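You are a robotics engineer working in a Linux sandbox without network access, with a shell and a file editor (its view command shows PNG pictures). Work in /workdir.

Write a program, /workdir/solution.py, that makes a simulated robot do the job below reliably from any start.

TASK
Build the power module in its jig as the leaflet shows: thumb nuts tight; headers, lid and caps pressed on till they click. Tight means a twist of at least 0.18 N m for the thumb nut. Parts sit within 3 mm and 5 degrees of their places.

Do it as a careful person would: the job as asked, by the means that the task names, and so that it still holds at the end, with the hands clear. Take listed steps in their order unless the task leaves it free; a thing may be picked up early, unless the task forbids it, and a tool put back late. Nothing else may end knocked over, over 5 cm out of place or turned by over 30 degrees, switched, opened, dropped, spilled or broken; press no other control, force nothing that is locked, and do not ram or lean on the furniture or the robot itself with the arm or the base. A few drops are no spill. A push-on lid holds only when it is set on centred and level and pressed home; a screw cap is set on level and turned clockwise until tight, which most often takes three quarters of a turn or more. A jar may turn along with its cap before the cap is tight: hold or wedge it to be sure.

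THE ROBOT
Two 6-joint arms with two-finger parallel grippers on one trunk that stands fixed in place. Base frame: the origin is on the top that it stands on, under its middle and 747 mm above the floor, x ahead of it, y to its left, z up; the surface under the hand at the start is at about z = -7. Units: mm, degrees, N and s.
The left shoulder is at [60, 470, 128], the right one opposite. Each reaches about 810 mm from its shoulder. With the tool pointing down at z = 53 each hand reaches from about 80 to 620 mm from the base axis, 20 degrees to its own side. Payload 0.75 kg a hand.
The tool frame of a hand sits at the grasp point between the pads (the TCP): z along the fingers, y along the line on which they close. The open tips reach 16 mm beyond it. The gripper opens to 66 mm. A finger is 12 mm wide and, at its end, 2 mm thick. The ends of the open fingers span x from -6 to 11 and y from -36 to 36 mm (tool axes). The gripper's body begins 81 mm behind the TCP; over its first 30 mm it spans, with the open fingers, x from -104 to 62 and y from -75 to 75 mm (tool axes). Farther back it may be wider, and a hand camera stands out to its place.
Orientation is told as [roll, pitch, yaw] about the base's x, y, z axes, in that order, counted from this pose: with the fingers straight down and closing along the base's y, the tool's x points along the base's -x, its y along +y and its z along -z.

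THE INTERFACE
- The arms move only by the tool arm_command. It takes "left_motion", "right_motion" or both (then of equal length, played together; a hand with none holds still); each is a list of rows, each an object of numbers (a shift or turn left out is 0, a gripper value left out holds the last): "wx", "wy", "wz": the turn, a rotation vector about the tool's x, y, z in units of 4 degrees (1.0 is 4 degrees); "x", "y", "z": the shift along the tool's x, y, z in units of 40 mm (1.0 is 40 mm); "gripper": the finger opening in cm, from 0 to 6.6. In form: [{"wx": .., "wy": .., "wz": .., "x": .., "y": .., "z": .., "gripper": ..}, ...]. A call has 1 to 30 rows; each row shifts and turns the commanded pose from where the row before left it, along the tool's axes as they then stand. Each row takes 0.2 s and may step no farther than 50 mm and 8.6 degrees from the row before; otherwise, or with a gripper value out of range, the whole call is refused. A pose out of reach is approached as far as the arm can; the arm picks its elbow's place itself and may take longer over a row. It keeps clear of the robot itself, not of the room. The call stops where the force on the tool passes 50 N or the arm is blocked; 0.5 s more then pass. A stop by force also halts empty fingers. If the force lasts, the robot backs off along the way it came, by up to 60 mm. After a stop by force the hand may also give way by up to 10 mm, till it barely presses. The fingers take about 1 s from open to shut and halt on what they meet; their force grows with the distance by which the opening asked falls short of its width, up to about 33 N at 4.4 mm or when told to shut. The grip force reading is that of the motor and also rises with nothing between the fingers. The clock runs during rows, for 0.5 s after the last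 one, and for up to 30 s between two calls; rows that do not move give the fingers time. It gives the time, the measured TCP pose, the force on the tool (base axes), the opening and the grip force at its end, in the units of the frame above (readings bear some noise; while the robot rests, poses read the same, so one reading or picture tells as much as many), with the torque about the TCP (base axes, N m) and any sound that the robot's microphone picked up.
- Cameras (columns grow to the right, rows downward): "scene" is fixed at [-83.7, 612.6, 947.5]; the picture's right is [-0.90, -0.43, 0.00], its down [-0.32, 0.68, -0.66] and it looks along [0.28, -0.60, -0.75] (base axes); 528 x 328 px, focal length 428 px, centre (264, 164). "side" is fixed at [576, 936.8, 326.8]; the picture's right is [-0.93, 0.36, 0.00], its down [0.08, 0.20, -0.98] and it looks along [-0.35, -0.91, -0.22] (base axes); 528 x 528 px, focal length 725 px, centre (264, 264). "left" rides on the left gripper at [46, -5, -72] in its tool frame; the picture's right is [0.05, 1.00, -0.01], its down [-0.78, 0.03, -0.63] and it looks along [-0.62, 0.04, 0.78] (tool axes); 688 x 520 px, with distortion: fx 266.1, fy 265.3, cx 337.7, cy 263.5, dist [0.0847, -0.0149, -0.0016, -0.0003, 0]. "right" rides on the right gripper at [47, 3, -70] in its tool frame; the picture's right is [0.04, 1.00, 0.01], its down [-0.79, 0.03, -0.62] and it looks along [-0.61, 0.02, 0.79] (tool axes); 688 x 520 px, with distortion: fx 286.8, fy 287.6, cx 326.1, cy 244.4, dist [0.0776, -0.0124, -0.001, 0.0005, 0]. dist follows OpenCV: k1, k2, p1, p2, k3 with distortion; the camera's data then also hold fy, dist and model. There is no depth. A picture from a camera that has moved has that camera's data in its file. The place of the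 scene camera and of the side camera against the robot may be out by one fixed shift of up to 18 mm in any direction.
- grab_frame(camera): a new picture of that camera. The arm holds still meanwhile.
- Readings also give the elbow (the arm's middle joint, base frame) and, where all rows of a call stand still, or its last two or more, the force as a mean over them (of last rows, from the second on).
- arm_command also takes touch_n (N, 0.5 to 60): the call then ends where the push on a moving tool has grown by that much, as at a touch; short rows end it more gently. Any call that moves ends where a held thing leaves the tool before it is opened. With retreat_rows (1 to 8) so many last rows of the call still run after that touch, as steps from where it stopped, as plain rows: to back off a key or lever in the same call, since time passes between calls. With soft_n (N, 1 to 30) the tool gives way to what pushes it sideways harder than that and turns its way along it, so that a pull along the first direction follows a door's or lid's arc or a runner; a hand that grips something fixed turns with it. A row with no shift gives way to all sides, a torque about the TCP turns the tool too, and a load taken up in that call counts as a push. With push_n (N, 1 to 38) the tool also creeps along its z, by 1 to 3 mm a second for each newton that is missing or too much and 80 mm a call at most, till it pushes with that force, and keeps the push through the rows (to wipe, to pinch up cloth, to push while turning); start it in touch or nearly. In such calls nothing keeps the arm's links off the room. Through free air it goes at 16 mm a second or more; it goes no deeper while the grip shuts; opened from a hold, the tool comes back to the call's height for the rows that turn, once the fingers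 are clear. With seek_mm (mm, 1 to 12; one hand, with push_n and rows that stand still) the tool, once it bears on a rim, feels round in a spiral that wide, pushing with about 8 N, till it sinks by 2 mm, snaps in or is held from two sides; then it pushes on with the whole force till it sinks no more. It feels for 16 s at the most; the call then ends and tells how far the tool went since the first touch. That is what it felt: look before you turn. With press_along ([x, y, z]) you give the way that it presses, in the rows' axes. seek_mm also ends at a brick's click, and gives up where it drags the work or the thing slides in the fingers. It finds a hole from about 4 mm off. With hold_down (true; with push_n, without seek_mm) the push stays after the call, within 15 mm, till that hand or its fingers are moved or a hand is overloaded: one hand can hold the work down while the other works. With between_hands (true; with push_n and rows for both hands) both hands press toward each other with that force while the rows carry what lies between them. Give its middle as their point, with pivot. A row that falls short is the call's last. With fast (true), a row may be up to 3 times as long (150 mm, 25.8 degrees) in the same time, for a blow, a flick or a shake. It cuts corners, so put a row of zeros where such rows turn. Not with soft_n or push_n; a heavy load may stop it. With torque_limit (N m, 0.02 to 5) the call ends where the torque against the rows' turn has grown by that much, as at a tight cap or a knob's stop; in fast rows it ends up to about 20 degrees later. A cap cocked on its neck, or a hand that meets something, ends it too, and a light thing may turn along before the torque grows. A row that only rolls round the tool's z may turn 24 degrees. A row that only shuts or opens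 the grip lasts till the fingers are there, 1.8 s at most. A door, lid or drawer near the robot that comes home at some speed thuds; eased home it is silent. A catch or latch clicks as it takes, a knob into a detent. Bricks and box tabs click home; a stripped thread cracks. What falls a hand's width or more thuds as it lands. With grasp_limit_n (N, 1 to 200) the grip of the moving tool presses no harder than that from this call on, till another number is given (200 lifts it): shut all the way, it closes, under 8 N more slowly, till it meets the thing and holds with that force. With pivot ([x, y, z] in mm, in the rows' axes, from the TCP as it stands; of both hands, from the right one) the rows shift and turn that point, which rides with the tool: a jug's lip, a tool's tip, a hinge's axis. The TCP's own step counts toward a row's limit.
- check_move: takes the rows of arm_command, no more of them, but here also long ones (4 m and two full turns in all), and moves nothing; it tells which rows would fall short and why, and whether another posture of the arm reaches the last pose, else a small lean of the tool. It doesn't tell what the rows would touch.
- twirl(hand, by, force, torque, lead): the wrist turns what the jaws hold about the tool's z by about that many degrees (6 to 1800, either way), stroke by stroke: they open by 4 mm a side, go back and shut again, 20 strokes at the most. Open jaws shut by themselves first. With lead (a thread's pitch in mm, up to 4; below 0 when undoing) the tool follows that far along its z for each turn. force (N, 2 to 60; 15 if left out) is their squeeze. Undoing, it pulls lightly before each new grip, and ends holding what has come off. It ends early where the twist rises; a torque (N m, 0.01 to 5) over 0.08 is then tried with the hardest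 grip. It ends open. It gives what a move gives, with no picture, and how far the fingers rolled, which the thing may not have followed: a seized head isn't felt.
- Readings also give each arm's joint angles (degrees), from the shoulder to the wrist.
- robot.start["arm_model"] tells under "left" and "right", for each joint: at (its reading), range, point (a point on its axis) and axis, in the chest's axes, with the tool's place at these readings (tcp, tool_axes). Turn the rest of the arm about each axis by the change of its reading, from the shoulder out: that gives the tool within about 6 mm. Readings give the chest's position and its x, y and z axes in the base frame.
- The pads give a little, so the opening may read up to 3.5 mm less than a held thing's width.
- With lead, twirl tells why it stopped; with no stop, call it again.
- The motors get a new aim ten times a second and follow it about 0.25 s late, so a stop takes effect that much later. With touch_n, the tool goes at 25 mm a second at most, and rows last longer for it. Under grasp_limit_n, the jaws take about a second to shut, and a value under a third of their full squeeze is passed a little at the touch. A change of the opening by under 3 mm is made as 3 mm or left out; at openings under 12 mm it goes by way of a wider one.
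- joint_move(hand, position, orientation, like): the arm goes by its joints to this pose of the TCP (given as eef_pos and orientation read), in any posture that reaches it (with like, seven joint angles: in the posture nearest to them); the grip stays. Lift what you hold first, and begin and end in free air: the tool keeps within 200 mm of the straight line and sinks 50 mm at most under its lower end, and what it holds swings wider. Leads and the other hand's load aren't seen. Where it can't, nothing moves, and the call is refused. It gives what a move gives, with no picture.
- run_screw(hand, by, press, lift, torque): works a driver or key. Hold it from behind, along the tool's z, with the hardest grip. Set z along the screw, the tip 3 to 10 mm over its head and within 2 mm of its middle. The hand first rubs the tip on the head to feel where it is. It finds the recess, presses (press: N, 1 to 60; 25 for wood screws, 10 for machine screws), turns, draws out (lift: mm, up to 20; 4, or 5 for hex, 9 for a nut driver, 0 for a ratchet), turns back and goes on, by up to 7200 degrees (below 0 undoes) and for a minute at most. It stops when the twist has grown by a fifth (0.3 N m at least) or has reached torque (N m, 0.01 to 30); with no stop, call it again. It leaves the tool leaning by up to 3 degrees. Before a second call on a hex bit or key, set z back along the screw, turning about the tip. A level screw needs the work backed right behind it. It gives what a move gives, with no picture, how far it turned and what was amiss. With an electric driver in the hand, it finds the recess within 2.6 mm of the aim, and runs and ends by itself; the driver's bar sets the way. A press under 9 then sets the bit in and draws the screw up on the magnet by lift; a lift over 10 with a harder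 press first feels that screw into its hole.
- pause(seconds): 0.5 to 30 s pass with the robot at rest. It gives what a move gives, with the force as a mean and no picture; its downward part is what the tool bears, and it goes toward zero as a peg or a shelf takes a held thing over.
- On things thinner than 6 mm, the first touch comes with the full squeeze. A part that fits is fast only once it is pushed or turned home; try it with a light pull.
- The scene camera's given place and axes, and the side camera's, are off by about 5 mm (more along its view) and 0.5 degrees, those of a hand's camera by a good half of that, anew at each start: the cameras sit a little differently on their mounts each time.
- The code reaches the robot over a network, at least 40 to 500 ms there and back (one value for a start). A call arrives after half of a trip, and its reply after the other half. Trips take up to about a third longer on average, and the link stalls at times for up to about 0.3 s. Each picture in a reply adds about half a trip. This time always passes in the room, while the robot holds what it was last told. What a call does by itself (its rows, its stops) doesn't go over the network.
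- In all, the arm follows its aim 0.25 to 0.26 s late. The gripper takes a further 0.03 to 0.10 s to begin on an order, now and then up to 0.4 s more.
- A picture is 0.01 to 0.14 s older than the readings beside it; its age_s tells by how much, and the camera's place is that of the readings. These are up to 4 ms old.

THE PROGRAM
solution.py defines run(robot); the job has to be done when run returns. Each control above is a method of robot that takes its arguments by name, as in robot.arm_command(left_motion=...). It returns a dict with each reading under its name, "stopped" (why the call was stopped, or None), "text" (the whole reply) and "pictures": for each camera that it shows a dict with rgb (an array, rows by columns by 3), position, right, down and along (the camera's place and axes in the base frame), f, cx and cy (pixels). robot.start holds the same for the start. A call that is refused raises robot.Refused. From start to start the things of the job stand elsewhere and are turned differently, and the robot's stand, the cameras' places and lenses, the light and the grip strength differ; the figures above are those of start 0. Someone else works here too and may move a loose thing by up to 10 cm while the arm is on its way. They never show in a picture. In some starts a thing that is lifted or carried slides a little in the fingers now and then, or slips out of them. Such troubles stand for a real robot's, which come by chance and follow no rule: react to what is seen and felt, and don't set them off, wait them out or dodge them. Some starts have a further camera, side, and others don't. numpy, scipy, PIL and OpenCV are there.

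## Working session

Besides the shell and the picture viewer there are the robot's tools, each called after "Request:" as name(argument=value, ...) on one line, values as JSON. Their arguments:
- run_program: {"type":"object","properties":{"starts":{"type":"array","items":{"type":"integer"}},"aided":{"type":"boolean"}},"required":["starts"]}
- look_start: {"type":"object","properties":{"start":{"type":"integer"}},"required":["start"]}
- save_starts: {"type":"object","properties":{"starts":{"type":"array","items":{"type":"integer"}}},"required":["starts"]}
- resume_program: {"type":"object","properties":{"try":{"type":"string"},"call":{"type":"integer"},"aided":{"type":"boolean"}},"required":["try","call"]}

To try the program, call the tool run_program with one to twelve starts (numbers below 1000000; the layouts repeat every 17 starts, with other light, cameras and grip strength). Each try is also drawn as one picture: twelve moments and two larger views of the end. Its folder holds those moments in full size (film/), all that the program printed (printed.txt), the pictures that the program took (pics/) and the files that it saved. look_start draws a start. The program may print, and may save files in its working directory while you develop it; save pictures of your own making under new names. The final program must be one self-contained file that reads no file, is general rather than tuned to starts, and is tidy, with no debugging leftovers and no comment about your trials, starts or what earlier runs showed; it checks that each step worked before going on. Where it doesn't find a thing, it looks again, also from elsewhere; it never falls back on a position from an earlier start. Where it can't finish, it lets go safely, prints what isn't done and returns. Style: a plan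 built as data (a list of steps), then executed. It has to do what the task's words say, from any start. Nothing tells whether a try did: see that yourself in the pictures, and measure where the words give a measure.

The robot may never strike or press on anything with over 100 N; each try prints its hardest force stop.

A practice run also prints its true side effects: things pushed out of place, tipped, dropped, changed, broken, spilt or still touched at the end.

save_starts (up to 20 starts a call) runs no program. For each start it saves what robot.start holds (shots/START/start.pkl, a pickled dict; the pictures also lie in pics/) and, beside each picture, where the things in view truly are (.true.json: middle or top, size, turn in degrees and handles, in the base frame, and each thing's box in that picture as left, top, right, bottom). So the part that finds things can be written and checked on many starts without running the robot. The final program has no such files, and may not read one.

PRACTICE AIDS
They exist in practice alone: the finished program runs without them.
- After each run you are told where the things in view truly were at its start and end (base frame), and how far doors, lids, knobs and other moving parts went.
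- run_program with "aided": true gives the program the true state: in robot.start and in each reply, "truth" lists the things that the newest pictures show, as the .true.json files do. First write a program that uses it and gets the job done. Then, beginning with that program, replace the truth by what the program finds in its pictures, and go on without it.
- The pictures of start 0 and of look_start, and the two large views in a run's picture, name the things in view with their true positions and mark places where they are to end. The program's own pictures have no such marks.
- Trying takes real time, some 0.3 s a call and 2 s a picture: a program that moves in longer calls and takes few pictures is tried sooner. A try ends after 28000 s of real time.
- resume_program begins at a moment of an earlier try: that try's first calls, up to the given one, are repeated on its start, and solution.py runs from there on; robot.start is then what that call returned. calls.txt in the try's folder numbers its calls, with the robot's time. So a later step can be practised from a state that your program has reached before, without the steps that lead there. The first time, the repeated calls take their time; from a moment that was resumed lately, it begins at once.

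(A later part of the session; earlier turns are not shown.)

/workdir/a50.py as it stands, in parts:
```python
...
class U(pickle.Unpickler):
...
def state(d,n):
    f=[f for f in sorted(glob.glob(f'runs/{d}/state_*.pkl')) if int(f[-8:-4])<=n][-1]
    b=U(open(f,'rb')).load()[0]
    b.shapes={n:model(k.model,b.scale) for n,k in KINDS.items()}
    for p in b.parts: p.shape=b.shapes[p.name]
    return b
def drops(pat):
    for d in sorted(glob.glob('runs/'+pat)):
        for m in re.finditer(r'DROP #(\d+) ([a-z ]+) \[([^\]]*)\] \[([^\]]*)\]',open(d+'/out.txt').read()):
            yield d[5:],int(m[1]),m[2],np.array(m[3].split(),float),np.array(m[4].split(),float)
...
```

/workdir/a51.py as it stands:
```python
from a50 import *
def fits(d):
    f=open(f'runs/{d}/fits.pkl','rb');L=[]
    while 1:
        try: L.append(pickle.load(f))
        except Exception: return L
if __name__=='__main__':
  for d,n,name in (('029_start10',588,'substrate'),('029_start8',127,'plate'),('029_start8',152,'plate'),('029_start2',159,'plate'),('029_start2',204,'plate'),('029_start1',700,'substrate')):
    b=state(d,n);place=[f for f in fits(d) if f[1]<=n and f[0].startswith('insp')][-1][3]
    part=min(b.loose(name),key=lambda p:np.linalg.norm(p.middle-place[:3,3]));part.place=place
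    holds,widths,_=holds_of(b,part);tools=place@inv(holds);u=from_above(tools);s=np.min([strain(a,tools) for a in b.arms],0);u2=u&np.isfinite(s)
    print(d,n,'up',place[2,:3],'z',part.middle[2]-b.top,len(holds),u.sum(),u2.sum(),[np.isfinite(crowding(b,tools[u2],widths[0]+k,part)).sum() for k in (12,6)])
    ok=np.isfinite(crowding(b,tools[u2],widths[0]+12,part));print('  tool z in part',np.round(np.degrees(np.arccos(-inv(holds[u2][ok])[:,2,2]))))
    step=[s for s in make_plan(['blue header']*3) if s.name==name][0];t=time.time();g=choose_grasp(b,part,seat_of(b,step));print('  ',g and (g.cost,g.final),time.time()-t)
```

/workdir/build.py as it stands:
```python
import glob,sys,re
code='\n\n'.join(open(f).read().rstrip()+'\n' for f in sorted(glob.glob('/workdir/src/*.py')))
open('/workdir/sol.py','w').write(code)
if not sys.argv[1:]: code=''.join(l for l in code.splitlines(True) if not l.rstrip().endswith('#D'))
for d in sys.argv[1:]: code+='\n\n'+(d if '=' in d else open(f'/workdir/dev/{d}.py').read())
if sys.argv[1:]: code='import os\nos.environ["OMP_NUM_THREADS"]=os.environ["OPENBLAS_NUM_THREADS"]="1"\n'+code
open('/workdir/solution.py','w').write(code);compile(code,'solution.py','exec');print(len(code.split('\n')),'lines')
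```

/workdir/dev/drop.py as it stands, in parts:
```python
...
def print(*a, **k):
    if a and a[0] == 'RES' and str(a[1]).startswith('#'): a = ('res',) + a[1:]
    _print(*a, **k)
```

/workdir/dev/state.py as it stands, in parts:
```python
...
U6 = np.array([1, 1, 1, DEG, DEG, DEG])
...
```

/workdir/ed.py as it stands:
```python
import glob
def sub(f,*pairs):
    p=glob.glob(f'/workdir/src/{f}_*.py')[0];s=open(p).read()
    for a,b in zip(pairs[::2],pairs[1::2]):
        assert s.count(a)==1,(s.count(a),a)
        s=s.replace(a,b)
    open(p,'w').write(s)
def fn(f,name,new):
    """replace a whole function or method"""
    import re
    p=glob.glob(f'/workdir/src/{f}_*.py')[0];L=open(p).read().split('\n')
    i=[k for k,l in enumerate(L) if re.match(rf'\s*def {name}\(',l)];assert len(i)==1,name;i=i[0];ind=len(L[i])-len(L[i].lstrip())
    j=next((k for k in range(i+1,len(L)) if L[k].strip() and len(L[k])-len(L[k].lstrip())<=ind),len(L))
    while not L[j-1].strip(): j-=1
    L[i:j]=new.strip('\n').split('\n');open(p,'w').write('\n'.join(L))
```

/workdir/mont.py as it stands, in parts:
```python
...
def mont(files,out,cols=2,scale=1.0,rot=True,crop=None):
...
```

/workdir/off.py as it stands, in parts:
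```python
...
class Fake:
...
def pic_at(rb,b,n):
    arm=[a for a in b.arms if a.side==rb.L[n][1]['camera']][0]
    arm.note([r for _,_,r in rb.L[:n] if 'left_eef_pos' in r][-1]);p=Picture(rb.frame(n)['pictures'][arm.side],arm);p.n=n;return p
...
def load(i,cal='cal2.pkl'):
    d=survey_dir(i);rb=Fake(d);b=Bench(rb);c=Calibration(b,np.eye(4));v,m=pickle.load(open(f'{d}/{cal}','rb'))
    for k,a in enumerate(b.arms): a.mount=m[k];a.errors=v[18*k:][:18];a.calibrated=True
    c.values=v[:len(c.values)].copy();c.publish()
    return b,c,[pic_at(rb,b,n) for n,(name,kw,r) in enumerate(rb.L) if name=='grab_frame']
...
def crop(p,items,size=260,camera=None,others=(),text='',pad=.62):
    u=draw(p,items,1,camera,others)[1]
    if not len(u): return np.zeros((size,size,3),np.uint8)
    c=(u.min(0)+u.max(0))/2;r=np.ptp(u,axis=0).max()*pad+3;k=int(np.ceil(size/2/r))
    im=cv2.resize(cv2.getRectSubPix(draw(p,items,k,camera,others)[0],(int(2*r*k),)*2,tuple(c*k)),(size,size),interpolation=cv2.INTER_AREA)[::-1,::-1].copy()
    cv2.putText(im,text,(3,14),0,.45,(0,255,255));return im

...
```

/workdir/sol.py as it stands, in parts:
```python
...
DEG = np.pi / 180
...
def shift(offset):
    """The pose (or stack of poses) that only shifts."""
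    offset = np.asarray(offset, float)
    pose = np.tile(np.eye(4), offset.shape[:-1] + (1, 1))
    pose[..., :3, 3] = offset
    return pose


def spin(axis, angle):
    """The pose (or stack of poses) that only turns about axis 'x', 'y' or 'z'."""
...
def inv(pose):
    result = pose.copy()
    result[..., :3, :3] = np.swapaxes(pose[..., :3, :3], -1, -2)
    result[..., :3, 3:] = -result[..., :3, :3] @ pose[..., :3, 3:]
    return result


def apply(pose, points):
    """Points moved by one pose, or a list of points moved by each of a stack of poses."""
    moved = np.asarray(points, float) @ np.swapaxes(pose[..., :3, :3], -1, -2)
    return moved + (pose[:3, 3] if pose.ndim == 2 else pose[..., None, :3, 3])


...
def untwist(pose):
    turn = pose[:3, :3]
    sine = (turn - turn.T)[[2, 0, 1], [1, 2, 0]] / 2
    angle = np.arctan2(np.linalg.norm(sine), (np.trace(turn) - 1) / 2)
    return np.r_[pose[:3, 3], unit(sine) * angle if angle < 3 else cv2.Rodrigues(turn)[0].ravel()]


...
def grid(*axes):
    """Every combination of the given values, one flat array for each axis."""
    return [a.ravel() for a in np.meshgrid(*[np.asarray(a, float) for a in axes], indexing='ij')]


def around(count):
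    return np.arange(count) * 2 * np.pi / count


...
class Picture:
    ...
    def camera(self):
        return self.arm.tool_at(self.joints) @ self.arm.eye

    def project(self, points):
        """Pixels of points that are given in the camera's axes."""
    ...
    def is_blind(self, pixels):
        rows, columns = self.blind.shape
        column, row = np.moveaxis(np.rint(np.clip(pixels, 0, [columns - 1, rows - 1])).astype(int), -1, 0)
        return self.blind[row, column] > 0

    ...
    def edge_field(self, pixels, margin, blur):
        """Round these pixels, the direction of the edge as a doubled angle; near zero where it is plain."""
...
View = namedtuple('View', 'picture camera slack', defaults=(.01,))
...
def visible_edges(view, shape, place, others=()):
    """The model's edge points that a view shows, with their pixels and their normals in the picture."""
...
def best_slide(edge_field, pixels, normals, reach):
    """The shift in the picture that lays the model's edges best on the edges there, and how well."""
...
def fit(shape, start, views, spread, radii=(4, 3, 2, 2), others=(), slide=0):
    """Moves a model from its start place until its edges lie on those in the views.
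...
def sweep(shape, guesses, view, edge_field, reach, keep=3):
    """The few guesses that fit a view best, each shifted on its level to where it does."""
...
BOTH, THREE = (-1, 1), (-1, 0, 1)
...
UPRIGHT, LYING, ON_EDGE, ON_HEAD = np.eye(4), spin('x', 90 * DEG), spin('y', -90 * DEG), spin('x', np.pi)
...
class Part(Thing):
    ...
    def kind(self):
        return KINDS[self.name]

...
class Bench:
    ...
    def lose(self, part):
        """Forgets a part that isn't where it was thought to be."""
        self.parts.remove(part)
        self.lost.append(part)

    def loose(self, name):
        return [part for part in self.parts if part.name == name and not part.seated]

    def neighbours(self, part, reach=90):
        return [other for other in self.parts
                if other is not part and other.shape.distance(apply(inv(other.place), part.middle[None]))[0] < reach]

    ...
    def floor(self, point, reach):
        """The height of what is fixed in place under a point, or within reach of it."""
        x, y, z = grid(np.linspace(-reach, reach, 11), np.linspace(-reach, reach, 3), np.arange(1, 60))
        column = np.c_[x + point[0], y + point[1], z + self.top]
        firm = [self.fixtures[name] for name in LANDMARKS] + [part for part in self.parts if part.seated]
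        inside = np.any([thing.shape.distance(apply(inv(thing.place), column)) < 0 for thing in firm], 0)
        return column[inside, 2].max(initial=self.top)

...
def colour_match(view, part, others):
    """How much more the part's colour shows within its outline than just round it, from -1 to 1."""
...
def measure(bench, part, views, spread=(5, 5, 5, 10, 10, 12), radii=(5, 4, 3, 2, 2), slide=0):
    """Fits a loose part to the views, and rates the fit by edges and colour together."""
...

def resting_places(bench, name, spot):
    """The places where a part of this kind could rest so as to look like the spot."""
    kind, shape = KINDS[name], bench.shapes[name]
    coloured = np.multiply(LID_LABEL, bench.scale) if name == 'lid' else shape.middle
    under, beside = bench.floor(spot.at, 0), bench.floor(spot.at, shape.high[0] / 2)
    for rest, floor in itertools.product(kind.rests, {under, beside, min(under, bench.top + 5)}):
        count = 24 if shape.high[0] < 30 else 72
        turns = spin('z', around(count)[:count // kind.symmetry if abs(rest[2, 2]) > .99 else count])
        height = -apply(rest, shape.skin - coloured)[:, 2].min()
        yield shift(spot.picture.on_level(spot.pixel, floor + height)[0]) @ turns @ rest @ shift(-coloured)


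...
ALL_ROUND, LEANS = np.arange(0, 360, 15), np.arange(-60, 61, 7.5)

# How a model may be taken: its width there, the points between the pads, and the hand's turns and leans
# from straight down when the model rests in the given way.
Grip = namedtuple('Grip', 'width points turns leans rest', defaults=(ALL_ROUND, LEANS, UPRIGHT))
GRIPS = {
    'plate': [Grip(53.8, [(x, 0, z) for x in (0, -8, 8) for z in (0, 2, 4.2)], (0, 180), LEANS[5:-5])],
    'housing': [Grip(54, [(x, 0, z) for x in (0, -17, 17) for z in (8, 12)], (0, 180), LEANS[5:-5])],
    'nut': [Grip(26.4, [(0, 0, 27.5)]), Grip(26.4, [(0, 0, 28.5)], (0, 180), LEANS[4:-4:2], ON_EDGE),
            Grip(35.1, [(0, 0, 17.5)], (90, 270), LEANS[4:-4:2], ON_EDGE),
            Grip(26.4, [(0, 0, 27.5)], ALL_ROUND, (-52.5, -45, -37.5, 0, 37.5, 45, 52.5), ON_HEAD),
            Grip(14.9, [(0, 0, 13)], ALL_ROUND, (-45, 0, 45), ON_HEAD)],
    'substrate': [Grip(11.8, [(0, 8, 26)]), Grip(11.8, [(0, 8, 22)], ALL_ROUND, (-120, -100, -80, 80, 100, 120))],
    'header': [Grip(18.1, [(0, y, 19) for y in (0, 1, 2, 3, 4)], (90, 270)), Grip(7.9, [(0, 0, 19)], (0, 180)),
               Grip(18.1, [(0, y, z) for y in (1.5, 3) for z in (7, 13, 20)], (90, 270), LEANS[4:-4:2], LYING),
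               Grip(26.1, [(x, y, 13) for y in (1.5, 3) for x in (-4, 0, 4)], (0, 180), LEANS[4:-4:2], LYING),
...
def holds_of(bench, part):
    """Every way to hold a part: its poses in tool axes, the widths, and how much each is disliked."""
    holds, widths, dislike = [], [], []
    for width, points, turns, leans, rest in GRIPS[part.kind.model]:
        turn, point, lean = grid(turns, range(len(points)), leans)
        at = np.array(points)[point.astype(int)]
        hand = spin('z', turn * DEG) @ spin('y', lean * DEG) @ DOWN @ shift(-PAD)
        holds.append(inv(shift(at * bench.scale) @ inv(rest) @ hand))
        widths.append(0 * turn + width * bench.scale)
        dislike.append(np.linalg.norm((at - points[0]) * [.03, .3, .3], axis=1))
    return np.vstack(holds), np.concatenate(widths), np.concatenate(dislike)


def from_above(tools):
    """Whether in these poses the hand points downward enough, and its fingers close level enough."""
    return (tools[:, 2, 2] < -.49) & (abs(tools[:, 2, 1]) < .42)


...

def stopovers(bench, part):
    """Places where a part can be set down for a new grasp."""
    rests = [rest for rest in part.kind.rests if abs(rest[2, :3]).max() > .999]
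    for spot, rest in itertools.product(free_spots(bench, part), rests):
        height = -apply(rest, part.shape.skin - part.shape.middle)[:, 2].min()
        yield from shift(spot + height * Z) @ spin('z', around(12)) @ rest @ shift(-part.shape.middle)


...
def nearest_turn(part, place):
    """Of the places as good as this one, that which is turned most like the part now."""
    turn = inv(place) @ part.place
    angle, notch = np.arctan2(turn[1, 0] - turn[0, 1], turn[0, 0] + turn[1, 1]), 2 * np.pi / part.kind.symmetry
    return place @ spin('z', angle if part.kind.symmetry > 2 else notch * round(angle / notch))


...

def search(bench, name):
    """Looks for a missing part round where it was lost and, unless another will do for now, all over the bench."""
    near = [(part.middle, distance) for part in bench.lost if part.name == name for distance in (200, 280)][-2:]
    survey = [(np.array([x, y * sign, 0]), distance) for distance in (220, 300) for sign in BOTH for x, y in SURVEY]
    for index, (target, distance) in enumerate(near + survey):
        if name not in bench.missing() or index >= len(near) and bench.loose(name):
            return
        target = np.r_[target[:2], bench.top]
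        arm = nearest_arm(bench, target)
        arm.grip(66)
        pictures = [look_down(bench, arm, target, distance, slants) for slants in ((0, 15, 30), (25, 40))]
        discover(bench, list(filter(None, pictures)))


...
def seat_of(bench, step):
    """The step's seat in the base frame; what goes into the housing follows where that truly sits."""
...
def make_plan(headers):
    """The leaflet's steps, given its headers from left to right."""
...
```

```bash
cd /workdir && cat > /tmp/e1.py <<'EOF'
from ed import *
sub(80,
'''# How a model may be taken: its width there, the points between the pads, and the hand's turns and leans
# from straight down when the model rests in the given way.
Grip = namedtuple('Grip', 'width points turns leans rest', defaults=(ALL_ROUND, LEANS, UPRIGHT))''',
'''# How a model may be taken: its width there, the points between the pads, the hand's turns and leans
# from straight down when the model rests in the given way, and a cost for a grip that is a last resort.
Grip = namedtuple('Grip', 'width points turns leans rest cost', defaults=(ALL_ROUND, LEANS, UPRIGHT, 0))''',
'''for z in (0, 2, 4.2)], (0, 180), LEANS[5:-5])],''',
'''for z in (0, 2, 4.2)], (0, 180), LEANS[5:-5]),
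              Grip(53.8, [(x, 0, z) for x in (0, -14, 14, -22, 22) for z in (2, 4.7)], (0, 180), LEANS[6:-6], cost=5)],''',
'''    'substrate': [Grip(11.8, [(0, 8, 26)]), Grip(11.8, [(0, 8, 22)], ALL_ROUND, (-120, -100, -80, 80, 100, 120))],''',
'''    'substrate': [Grip(11.8, [(0, 8, 26)]),
                  Grip(11.8, [(x, 8, 24) for x in (-2, 2)], (0, 180), (-60, -50, 50, 60), cost=5),
                  Grip(11.8, [(0, y, 24) for y in (6, 10)], (90, 270), (-60, -50, 50, 60), cost=5)],''',
"for width, points, turns, leans, rest in GRIPS", "for width, points, turns, leans, rest, cost in GRIPS",
"dislike.append(np.linalg.norm(", "dislike.append(cost + np.linalg.norm(",
"(tools[:, 2, 2] < -.49)", "(tools[:, 2, 2] < -.45)",
'''        height = -apply(rest, part.shape.skin - part.shape.middle)[:, 2].min()
        yield from shift(spot + height * Z) @ spin('z', around(12)) @ rest @ shift(-part.shape.middle)
''', '''        yield from lying_on(spot, part, rest, around(12))
''',
'''def stopovers(''', '''def lying_on(spot, part, rest, turns):
    """The places of a part that rests on a spot in this way, with each of these turns."""
    height = -apply(rest, part.shape.skin - part.shape.middle)[:, 2].min()
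    return shift(spot + height * Z) @ spin('z', turns) @ rest @ shift(-part.shape.middle)


def stopovers(''')
sub(75, '''        count = 24 if shape.high[0] < 30 else 72
        turns = spin('z', around(count)[:count // kind.symmetry if abs(rest[2, 2]) > .99 else count])
''', '''        turns = spin('z', turns_to_try(kind, shape, rest))
''', '''def resting_places(''', '''def turns_to_try(kind, shape, rest):
    count = 24 if shape.high[0] < 30 else 72
    return around(count)[:count // kind.symmetry if abs(rest[2, 2]) > .99 else count]


def resting_places(''')
sub(82, '''def search(bench, name):''', '''def landings(bench, part, views):
    """Places where a lost part may have come down: straight under where it was, or tumbled onto something near by."""
    tilts = [spin('x', angle * DEG) for angle in (0, -12, 12)]
    yield from (shift(-depth * Z) @ part.place @ tilt for depth in range(-4, 60, 4) for tilt in tilts)
    spots = [np.r_[at[:2], bench.floor(at, 4)] for at in part.middle + np.c_[tuple(grid(range(-30, 31, 10), range(-30, 31, 10), [0]))]]
    guesses = np.vstack([lying_on(spot, part, rest, turns_to_try(part.kind, part.shape, rest)) for spot in spots for rest in part.kind.rests])
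    for view in views:
        yield from sweep(part.shape, guesses, view, view.picture.edge_field(np.zeros((1, 2)), 999, 1.3), 8, 15)


def find_fallen(bench, lost, pictures):
    """Adds to the bench what best fits a lost part by its edges alone, as its colour may be hidden among others."""
    views = [View(picture, picture.camera, .4) for picture in pictures]
    parts = [Part(lost.name, lost.shape, place) for place in landings(bench, lost, views)]
    for part in parts:
        part.place, part.score = measure(bench, part, views, slide=10)[:2]
    parts = [part for part in parts if all(np.linalg.norm(other.middle - part.middle) > 10 for other in bench.parts if other.name == part.name)]
    return parts
    

def search(bench, name):''')
EOF
PYTHONPATH=. python3 /tmp/e1.py; python3 build.py log state main; python3 a51.py; cat > a52.py <<'EOF'
from a51 import *
ims=[]
for d,n,name,at,loc in drops(sys.argv[1]):
    if abs(loc[0])<100 and abs(loc[1])<60:
        rb=Fake('runs/'+d);b=state(d,n);P=[pic_at(rb,b,k) for k in [k for k in rb.png if k>n][:2]]
        if any(p.is_blind(p.project(apply(inv(p.camera),np.r_[at[:2],b.top+35][None])))[0] for p in P): continue
        f=sorted(glob.glob(f'runs/{d}/state_*.pkl'));f=[x for x in f if int(x[-8:-4])<=n][-1];_,h,k=U(open(f,'rb')).load();step=make_plan(h)[k]
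        if not b.loose(name): continue
        seat=seat_of(b,step);part=min(b.loose(name),key=lambda p:np.linalg.norm(p.middle-seat[:3,3]));part.place=seat;part.place=shift(at-part.middle)@seat;b.lose(part)
        t=time.time();R=sorted(find_fallen(b,part,P),key=lambda p:-p.score);r=R[0]
        second=next((q for q in R if np.linalg.norm(q.middle-r.middle)>5),r)
        print(d,n,name,'%.2f next %.2f'%(r.score,second.score),untwist(inv(seat)@r.place)/U6,'%.0fs'%(time.time()-t),flush=True)
        ims.append(crop(P[1],[(r.shape,r.place)],others=b.neighbours(r),text=f'{d[9:]} {n} {r.score:.2f}',pad=.8))
mont(ims,'v/m.png',6,1,False)
EOF
python3 a52.py '029*'
```

```text
2225 lines
029_start10 588 up [-0.96 -0.   -0.28] z 9.286742746002592 440 26 26 [np.int64(0), np.int64(0)]
  tool z in part []
   None 0.9770863056182861
029_start8 127 up [0.02 0.29 0.96] z 10.244009115408927 226 226 212 [np.int64(0), np.int64(0)]
  tool z in part []
   None 0.6853582859039307
029_start8 152 up [0.02 0.28 0.96] z 10.065513591735245 226 226 213 [np.int64(0), np.int64(0)]
  tool z in part []
   None 0.7062778472900391
029_start2 159 up [-0.    0.22  0.97] z 7.289664551210295 226 226 226 [np.int64(0), np.int64(0)]
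  tool z in part []
   None 0.6928896903991699
029_start2 204 up [-0.  0.  1.] z 1.3350831892251738 226 226 226 [np.int64(0), np.int64(0)]
  tool z in part []
   None 0.6781954765319824
029_start1 700 up [ 0.   -0.99 -0.12] z 14.69332183217721 440 32 26 [np.int64(3), np.int64(3)]
  tool z in part [60. 50. 60.]
   (np.float64(21.656578362031382), False) 1.9708507061004639
029_start1 654 substrate 0.25 next 0.25 [ -46.5   -21.87   44.74 -142.53   -4.44  101.88] 9s
029_start1 690 substrate 0.31 next 0.24 [ -93.37  -41.56   12.56   -1.02 -150.54  -97.61] 10s
029_start1 739 substrate 0.35 next 0.27 [ 0.25 -0.35  0.79  0.11 -0.02 -0.52] 9s
029_start10 151 housing 0.30 next 0.25 [  3.34   7.74 -20.99  13.12   1.74   1.1 ] 8s
029_start10 563 substrate 0.68 next 0.55 [-100.35  -89.09  -12.61  -24.75  104.06   19.87] 9s
029_start12 114 plate 0.60 next 0.42 [ -7.17  -9.88  11.45   0.13  -4.15 179.92] 4s
029_start13 352 nut 0.24 next 0.22 [  2.81  -6.45 -35.05  13.58  -8.96  -2.08] 3s
029_start14 138 housing 0.13 next 0.11 [-92.76  80.65 -28.05  -4.15  -1.78  42.7 ] 8s
029_start2 110 plate 0.93 next 0.63 [-0.33  5.05 10.7   0.63 -7.57  4.09] 4s
029_start2 148 plate 0.25 next 0.25 [-7.16  3.81 15.44  9.68 -0.12  0.08] 4s
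029_start3 223 housing 0.94 next 0.91 [ 0.29  0.01 -0.04  0.1  -0.08  0.18] 8s
029_start3 1048 lid 0.43 next 0.30 [  0.31  -3.11 -13.55 -15.96  -0.33  -0.07] 9s
029_start4 198 nut 0.23 next 0.21 [ 60.54 -64.31 -18.28 -75.47 -75.54 -64.88] 4s
029_start4 831 yellow header 0.62 next 0.52 [ 0.6   0.7   1.91  0.09 -1.07  2.  ] 6s
029_start4 976 cap 0.30 next 0.26 [ -1.42 -18.6    6.39 -22.75 -82.18 -24.89] 3s
029_start5 899 green header 0.25 next 0.25 [62.24 36.2  39.98  3.11 -4.74 -2.68] 6s
029_start5 1046 lid 0.78 next 0.68 [ -0.15   4.11 -12.72  12.78  -0.05  -0.03] 9s
029_start6 144 housing 0.99 next 0.96 [  0.66   6.95 -30.7   12.79  -2.15  -0.29] 9s
029_start6 604 substrate 0.25 next 0.25 [  23.94    3.7    24.87   -6.59 -107.97   -2.19] 10s
029_start8 112 plate 0.25 next 0.24 [-0.57  3.32 32.13  5.01  0.6   0.04] 5s
029_start9 150 housing 0.35 next 0.15 [ -0.42   0.97 -17.8    3.3   -0.75   0.28] 9s
029_start9 501 substrate 0.35 next 0.27 [-0.44 -0.35  1.43 -0.26  0.07  0.62] 9s
```

View /workdir/v/m.png

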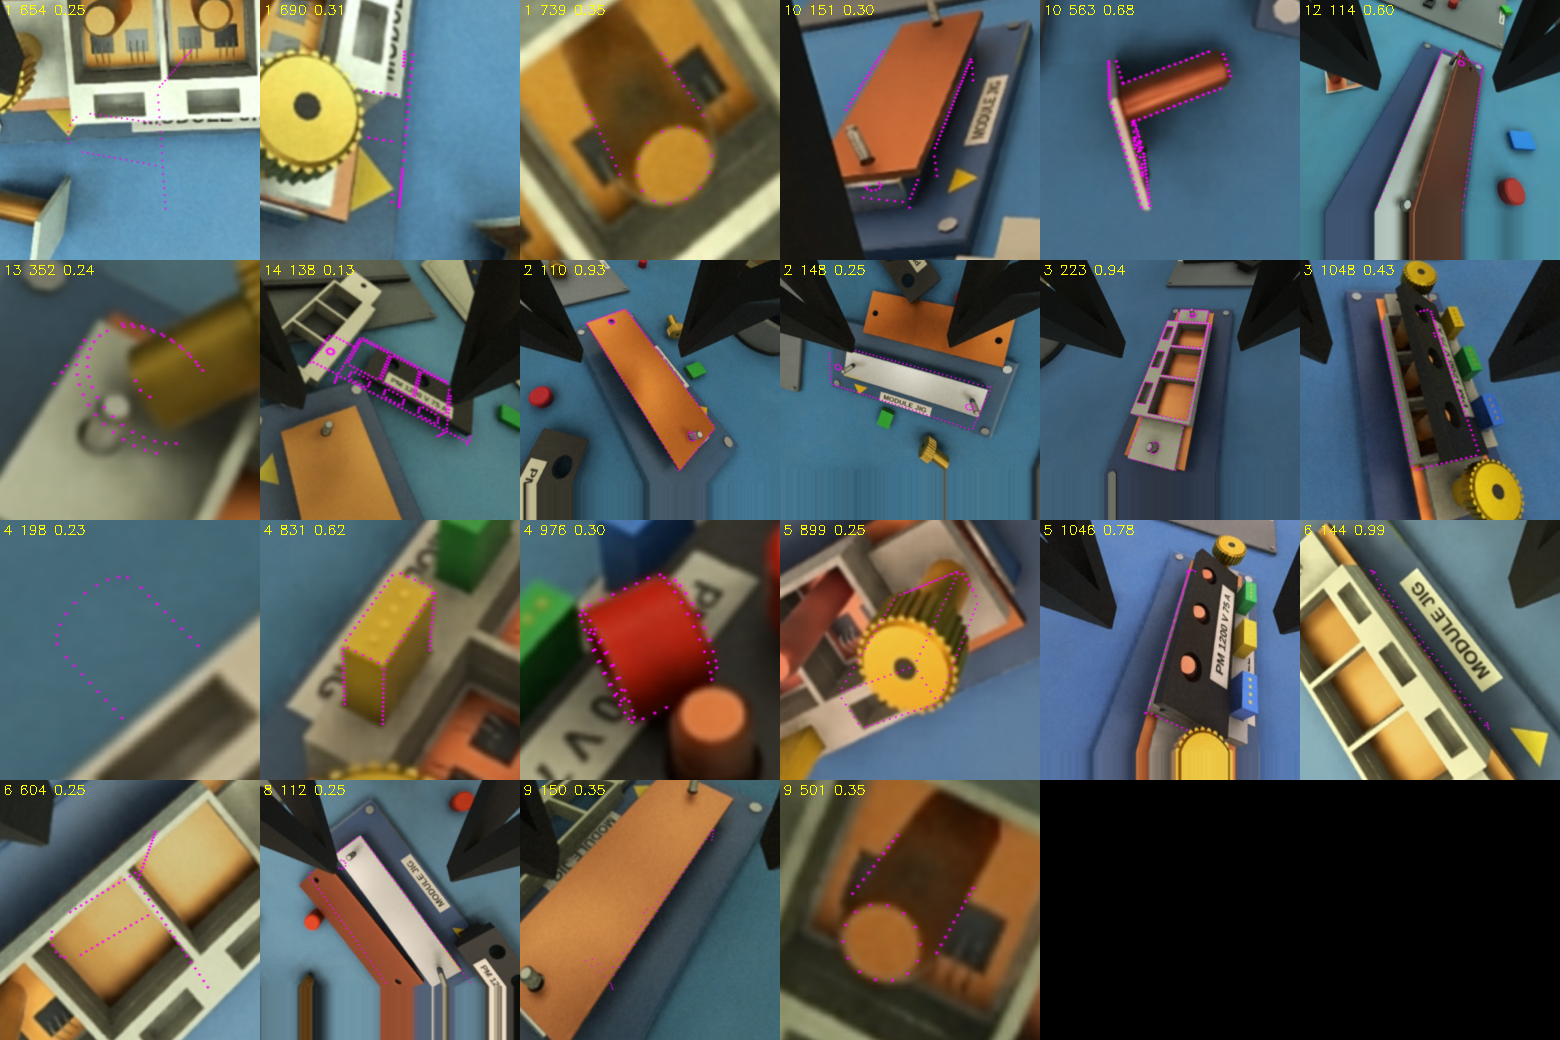

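```bash
cd /workdir && cat > /tmp/e1.py <<'EOF'
from ed import *
fn(82,'landings','''
def landings(bench, part, seat, views):
    """Places where a lost part may have come down: caught over its seat, or tumbled onto whatever is near."""
    tilts = [spin('x', angle * DEG) for angle in (0, -12, 12)] + [spin('y', angle * DEG) for angle in (-7, 7)]
    yield from (shift(height * Z) @ nearest_turn(part, seat) @ tilt for height in range(0, 28, 4) for tilt in tilts)
    spots = part.middle + np.c_[tuple(grid(range(-30, 31, 10), range(-30, 31, 10), [0]))]
    guesses = np.vstack([lying_on(np.r_[spot[:2], floor], part, rest, turns_to_try(part.kind, part.shape, rest))
                         for spot in spots for floor in {bench.floor(spot, 0), bench.floor(spot, 7)} for rest in part.kind.rests])
    for view in views:
        yield from sweep(part.shape, guesses, view, view.picture.edge_field(np.zeros((1, 2)), 999, 1.3), 8, 20)
''')
fn(82,'find_fallen','''
def find_fallen(bench, lost, seat, pictures):
    """Seeks a lost part by its edges, as on the module its patch of colour is not told from others."""
    views, parts = [View(picture, picture.camera, .4) for picture in pictures], []
    for place in landings(bench, lost, seat, views):
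        found = fit(lost.shape, place, views, (5, 5, 5, 12, 12, 12), (7, 5, 4, 3, 2, 2), bench.neighbours(lost), 10)
        part = Part(lost.name, lost.shape, found.place, rating(lost, found, views, []) * found.count / (found.count + 10))
        part.found = found
        if all(np.linalg.norm(other.middle - part.middle) > 10 for other in bench.parts if other.name == part.name):
            parts.append(part)
    return parts
''')
fn(75,'measure','''
def rating(part, found, views, others):
    """How good a part's fit is, by edges and colour together."""
    if part.kind.colour == 'white' or found.score < .4:
        return found.score ** 1.5
    match = np.median([colour_match(view, Part(part.name, part.shape, found.place), others) for view in views])
    return found.score * np.clip(.4 + .7 * match, 0, 1)


def measure(bench, part, views, spread=(5, 5, 5, 10, 10, 12), radii=(5, 4, 3, 2, 2), slide=0):
    """Fits a loose part to the views, and rates the fit."""
    others = bench.neighbours(part)
    found = fit(part.shape, part.place, views, spread, radii, others, slide)
    return found._replace(score=rating(part, found, views, others))
''')
EOF
PYTHONPATH=. python3 /tmp/e1.py; python3 build.py log state main; sed -i "s/find_fallen(b,part,P)/find_fallen(b,part,seat,P)/; s/'%.2f next %.2f'%(r.score,second.score)/'%.2f (%.2f %d) next %.2f'%(r.score,r.found.score,r.found.count,second.score)/" a52.py; python3 a52.py '029*'
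```

```text
2233 lines
029_start1 654 substrate 0.50 (0.57 165) next 0.36 [-0.94  0.04 17.23  1.52  0.31  0.25] 12s
029_start1 690 substrate 0.29 (0.52 247) next 0.29 [-1.78 -0.32 16.93 -0.24  2.7  -0.07] 14s
029_start1 739 substrate 0.69 (0.88 48) next 0.51 [ 0.28 -0.3   1.04  0.1   0.01 -0.25] 12s
029_start10 151 housing 0.24 (0.39 271) next 0.24 [ -3.44  32.33  -2.19  -1.81   0.71 178.35] 10s
029_start10 563 substrate 0.64 (0.76 149) next 0.52 [-99.98 -88.79 -10.29 -29.79 108.36  16.17] 11s
029_start12 114 plate 0.57 (0.74 192) next 0.49 [ -7.19  -9.87  11.48   0.09  -4.21 179.92] 5s
029_start13 352 nut 0.20 (0.35 206) next 0.19 [-32.62   8.64   2.83   7.04   0.3   92.74] 5s
029_start14 138 housing 0.14 (0.28 294) next 0.14 [ 3.81  1.57 14.18 -3.25 -0.83 -0.09] 11s
029_start2 110 plate 0.89 (0.93 249) next 0.59 [-0.35  5.05 10.71  0.63 -7.58  4.09] 5s
029_start2 148 plate 0.24 (0.40 244) next 0.23 [  0.06  -2.79   2.37 -20.59  -0.51   0.27] 5s
029_start3 223 housing 0.92 (0.96 573) next 0.55 [ 0.3   0.02 -0.04  0.1  -0.08  0.18] 10s
029_start3 1048 lid 0.32 (0.48 374) next 0.30 [ -0.68  -1.96  -2.08 -17.6    0.19  -0.28] 11s
029_start4 198 nut 0.20 (0.36 134) next 0.19 [ 85.02 -61.23  -4.24 -74.91 -75.34 -65.29] 4s
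029_start4 831 yellow header 0.80 (0.87 107) next 0.55 [ 0.67  0.72  2.18  0.04 -1.09  2.03] 8s
029_start4 976 cap 0.69 (0.75 130) next 0.24 [ -1.41 -18.58   6.43 -22.75 -82.13 -24.84] 5s
029_start5 899 green header 0.24 (0.66 110) next 0.24 [ 22.42  43.06  -3.97 123.84  11.26 119.07] 8s
029_start5 1046 lid 0.70 (0.80 421) next 0.35 [-0.02  5.14 10.53 26.05  0.09 -0.06] 12s
029_start6 144 housing 0.94 (0.97 572) next 0.56 [-0.22 -0.12  0.06 -0.05  0.09  0.16] 11s
029_start6 604 substrate 0.42 (0.56 227) next 0.35 [ 0.42  0.27 15.44  0.05  4.3  -0.13] 12s
029_start8 112 plate 0.37 (0.46 189) next 0.24 [ 21.01  43.52  -7.27   0.21   4.4  179.91] 5s
029_start9 150 housing 0.14 (0.27 552) next 0.13 [ 0.47  4.33 -5.36  9.09 -0.14  0.26] 12s
029_start9 501 substrate 0.64 (0.88 48) next 0.51 [-0.48 -0.32  1.42 -0.23  0.08  0.35] 12s
```

View /workdir/v/m.png

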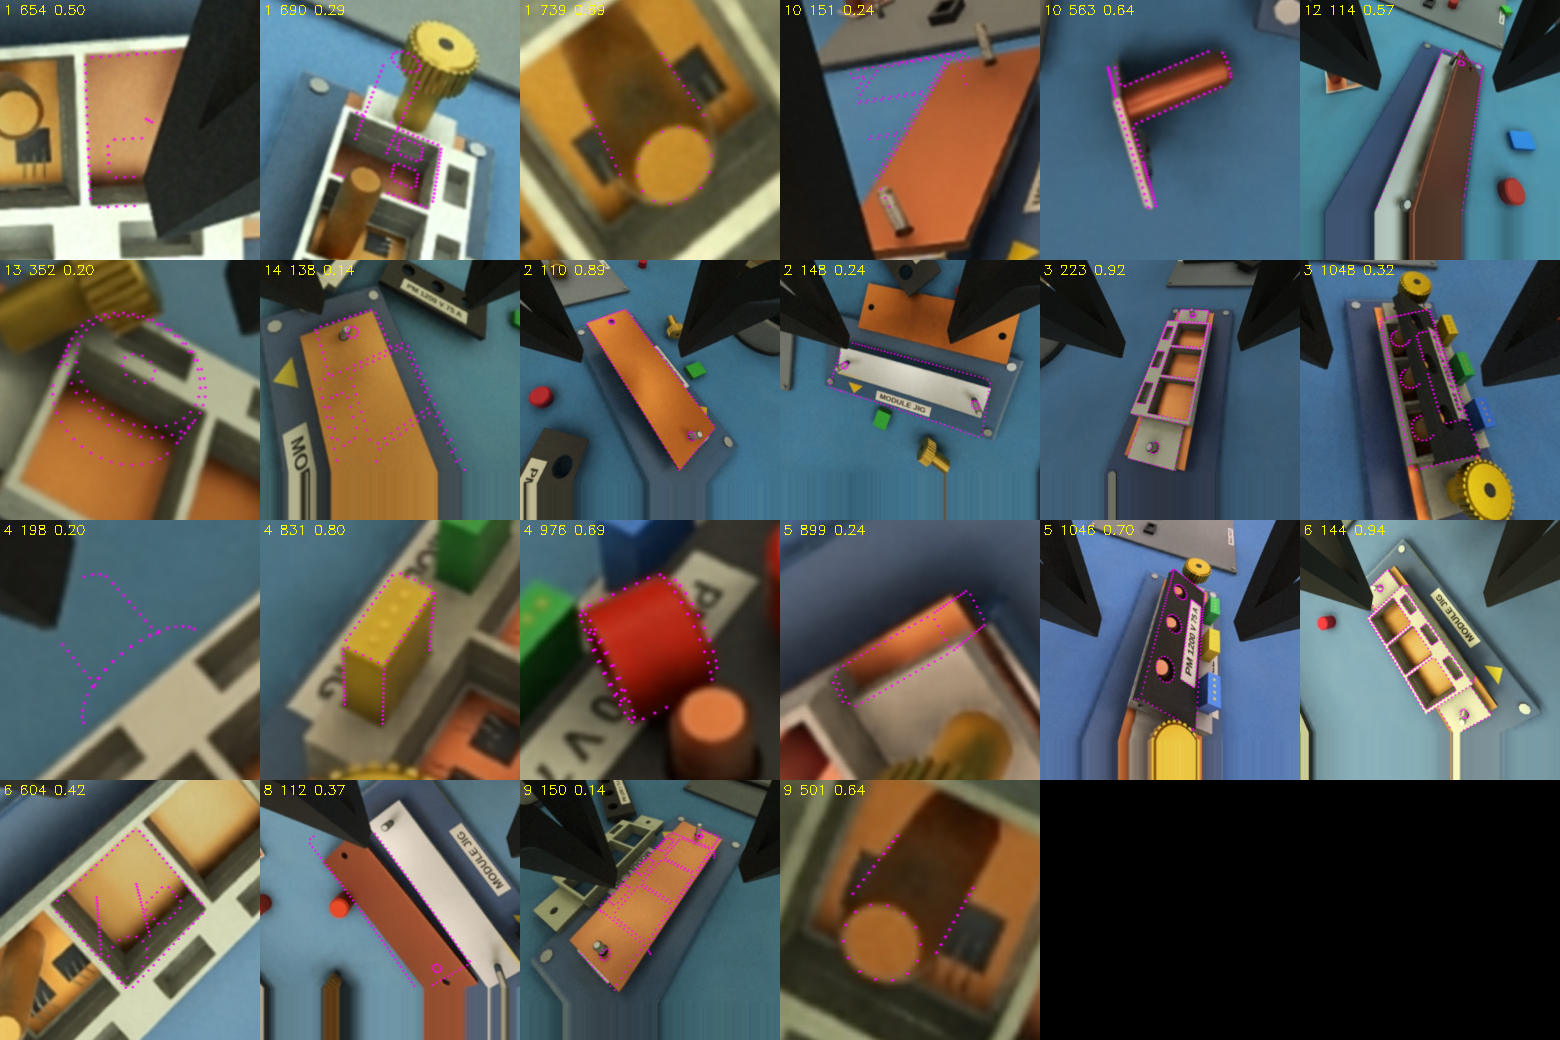

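```bash
cd /workdir && cat > /tmp/e1.py <<'EOF'
from ed import *
fn(82,'landings','''
def landings(bench, part, seat, views):
    """Places where a lost part may have come down: caught over its seat, or tumbled onto whatever is near."""
    tilts = [spin('x', angle * DEG) for angle in (0, -24, 24)] + [spin('y', k * min(10 / part.shape.high[0], .4)) for k in BOTH]
    yield from (shift(height * Z) @ nearest_turn(part, seat) @ tilt for height in range(0, 24, 4) for tilt in tilts)
    spots = part.middle + np.c_[tuple(grid(range(-30, 31, 20), range(-30, 31, 20), [0]))]
    guesses = np.vstack([lying_on(np.r_[spot[:2], bench.floor(spot, 7)], part, tilt @ rest, turns_to_try(part.kind, part.shape, tilt @ rest))
                         for spot in spots for rest in part.kind.rests for tilt in tilts])
    for view in views:
        yield from sweep(part.shape, guesses, view, view.picture.edge_field(np.zeros((1, 2)), 999, 1.4), 16, 20)
''')
sub(82,"bench.neighbours(lost), 10)","bench.neighbours(lost), 16)")
EOF
PYTHONPATH=. python3 /tmp/e1.py; python3 build.py log state main; sed -i "s/mont(ims,'v\/m.png'/mont(ims,sys.argv[2]/" a52.py; python3 a52.py '029_start1*' v/m.png > /tmp/o1 & python3 a52.py '029_start[3459]' v/m2.png; wait; cat /tmp/o1
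```

```text
2233 lines
029_start3 223 housing 0.92 (0.96 573) next 0.55 [ 0.3   0.02 -0.05  0.1  -0.08  0.18] 13s
029_start3 1048 lid 0.30 (0.45 363) next 0.29 [-0.59  0.66  2.57  3.84  0.69 -0.26] 13s
029_start4 198 nut 0.21 (0.36 227) next 0.20 [ 78.03   1.62   1.47   0.2  -18.41 -14.51] 10s
029_start4 831 yellow header 0.79 (0.86 107) next 0.43 [ 0.61  0.69  2.11  0.   -1.    2.02] 11s
029_start4 976 cap 0.22 (0.43 37) next 0.19 [ -2.88  -0.43 -14.04   4.69  21.76  -1.5 ] 10s
029_start5 899 green header 0.24 (0.65 118) next 0.24 [ 20.04  40.01  -6.66 117.35  27.71 108.34] 11s
029_start5 1046 lid 0.70 (0.80 421) next 0.44 [-0.03  5.14 10.58 26.05  0.1  -0.06] 13s
029_start9 150 housing 0.17 (0.31 455) next 0.15 [   8.4   -50.44   -9.51    3.56   -4.82 -179.2 ] 13s
029_start9 501 substrate 0.64 (0.88 48) next 0.39 [-0.48 -0.3   1.41 -0.19  0.06  0.35] 16s
029_start1 654 substrate 0.49 (0.56 166) next 0.40 [-0.94  0.04 17.24  1.59  0.32  0.27] 16s
029_start1 690 substrate 0.28 (0.47 135) next 0.28 [-0.44  2.59 11.76 22.94  0.75 -0.09] 16s
029_start1 739 substrate 0.69 (0.88 48) next 0.49 [ 0.28 -0.31  0.93  0.13  0.   -0.2 ] 16s
029_start10 151 housing 0.46 (0.62 127) next 0.44 [ 54.68  55.65  -2.93  14.57   5.65 118.63] 12s
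029_start10 563 substrate 0.64 (0.76 149) next 0.55 [-99.99 -88.8  -10.29 -29.63 108.44  16.3 ] 15s
029_start12 114 plate 0.57 (0.76 190) next 0.56 [ -9.84 -10.14   9.5    0.18   2.79 179.96] 8s
029_start13 352 nut 0.18 (0.33 246) next 0.17 [-40.21  15.99   6.09   8.2   24.81 -57.18] 10s
029_start14 138 housing 0.14 (0.27 565) next 0.13 [-76.52  91.76 -21.4   -2.45  -7.22  38.31] 13s
```

```bash
cd /workdir && cat > /tmp/e1.py <<'EOF'
from ed import *
fn(82,'landings','''
def landings(bench, part, seat, views):
    """Places where a lost part may have come down: in its seat, caught askew over it, or tumbled onto whatever is near."""
    seat = nearest_turn(part, seat)
    yield from shift(np.outer([0, 4, 8], Z)) @ seat
    beside, over, roll, pitch = grid(range(-24, 25, 8), range(0, 21, 5), range(-48, 49, 12), (-7, 0, 7))
    guesses = [seat @ shift(np.c_[0 * over, beside, over]) @ spin('y', pitch * DEG) @ spin('x', roll * DEG)]
    spots = part.middle + np.c_[tuple(grid(range(-30, 31, 10), range(-30, 31, 10), [0]))]
    rests = part.kind.rests + [spin('y', angle * DEG) for angle in (-115, -65, -35) if part.kind.symmetry > 2]
    guesses += [lying_on(np.r_[spot[:2], floor], part, rest, turns_to_try(part.kind, part.shape, rest))
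                for spot in spots for floor in {bench.floor(spot, 0), bench.floor(spot, 7)} for rest in rests]
    for view in views:
        yield from sweep(part.shape, np.vstack(guesses), view, view.picture.edge_field(np.zeros((1, 2)), 999, 1.3), 8, 25)
''')
sub(82,"bench.neighbours(lost), 16)","bench.neighbours(lost), 10)")
EOF
PYTHONPATH=. python3 /tmp/e1.py; python3 build.py log state main; python3 a52.py '029_start1[023]' v/m.png > /tmp/o1 & python3 a52.py '029_start[345]' v/m2.png; wait; cat /tmp/o1; cat > a53.py <<'EOF'
from a51 import *
d,n,name='029_start13',352,'nut'
rb=Fake('runs/'+d);b=state(d,n);P=[pic_at(rb,b,k) for k in [k for k in rb.png if k>n][:4]]
ims=[]
for p in P:
    c=p.project(apply(inv(p.camera),np.r_[215,17,b.top+48]));print(np.linalg.norm(p.camera[:3,3]-[215,17,40]))
    ims.append(cv2.resize(cv2.getRectSubPix(np.ascontiguousarray(p.rgb[...,::-1]),(130,130),tuple(map(float,c))),(260,260))[::-1,::-1].copy())
mont(ims,'v/m.png',4,1,False)
EOF
python3 a53.py
```

```text
2236 lines
029_start3 223 housing 0.92 (0.96 573) next 0.54 [ 0.29  0.02 -0.04  0.1  -0.08  0.18] 12s
029_start3 1048 lid 0.63 (0.74 424) next 0.36 [-0.64  4.57 12.91 35.37 -0.03 -0.31] 13s
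029_start4 198 nut 0.20 (0.36 134) next 0.19 [ 85.02 -61.23  -4.24 -74.91 -75.34 -65.29] 12s
029_start4 831 yellow header 0.79 (0.87 107) next 0.49 [   0.69    0.75    2.06    1.82    0.21 -177.97] 10s
029_start4 976 cap 0.69 (0.75 130) next 0.24 [ -1.41 -18.58   6.43 -22.75 -82.13 -24.84] 13s
029_start5 899 green header 0.24 (0.66 110) next 0.24 [ 22.42  43.06  -3.97 123.84  11.26 119.07] 9s
029_start5 1046 lid 0.70 (0.80 421) next 0.44 [-0.03  5.16 10.57 26.05  0.09 -0.06] 13s
029_start10 151 housing 0.26 (0.42 330) next 0.25 [ 7.13 17.89  7.35  2.67 11.38  7.66] 10s
029_start10 563 substrate 0.64 (0.76 149) next 0.52 [-99.98 -88.79 -10.29 -29.79 108.36  16.17] 12s
029_start12 114 plate 0.79 (0.83 191) next 0.78 [ -9.23 -21.73  10.63  38.39   0.37  -0.13] 7s
029_start13 352 nut 0.21 (0.36 279) next 0.20 [ -4.69 -12.95   6.55 -54.3  -52.81 -76.66] 14s
162.55804608333634
175.66541393366114
240.61978052949016
254.6889437055612
```

View /workdir/v/m.png

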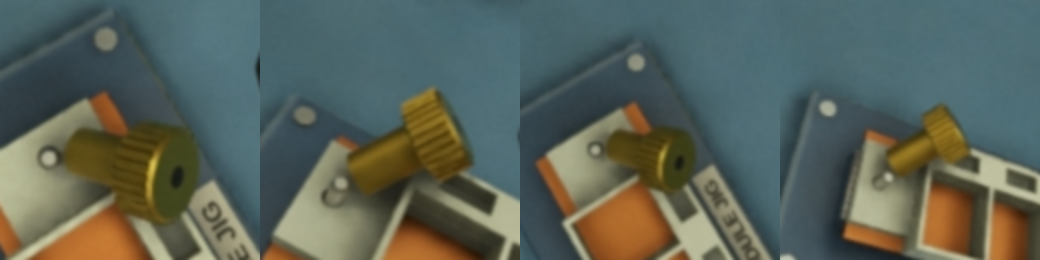

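```bash
cd /workdir && cat > a53.py <<'EOF'
from a51 import *
d,n,name='029_start13',352,'nut'
rb=Fake('runs/'+d);b=state(d,n);P=[pic_at(rb,b,k) for k in [k for k in rb.png if k>n][:2]];V=[View(p,p.camera,.4) for p in P]
step=make_plan(['blue header']*3)[4];seat=seat_of(b,step);sh=b.shapes['nut']
mid=apply(seat,sh.middle)+[220-237,22-9,0];print(mid,b.top,b.floor(mid,0),b.floor(mid,7))
R=[]
for t in around(24):
  for a in (-40,-55,-70):
    f=fit(sh,shift(mid)@spin('z',t)@spin('y',a*DEG)@shift(-sh.middle),V,(5,5,5,12,12,12),(7,5,4,3,2,2),(),10);R.append(f)
f=max(R,key=lambda f:f.score);p=Part('nut',sh,f.place);print(f.score,rating(p,f,V,[]),p.middle,np.degrees(np.arccos(f.place[2,2])),apply(f.place,sh.skin)[:,2].min())
for v in V:
    pts,px,nr=visible_edges(v,sh,f.place);print(best_slide(v.picture.edge_field(np.zeros((1, 2)), 999, 1.3),px,nr,8))
EOF
python3 a53.py
```

```text
[222.07  23.33  46.14] -5.737310022903477 28.26268997709652 38.26268997709652
0.6771917019793566 0.6771917019793566 [221.51  24.18  44.68] 49.120959331772745 27.669903491253482
(array([0, 1]), np.float64(0.34907767277128915))
(array([0, 0]), np.float64(0.436520304853508))
```

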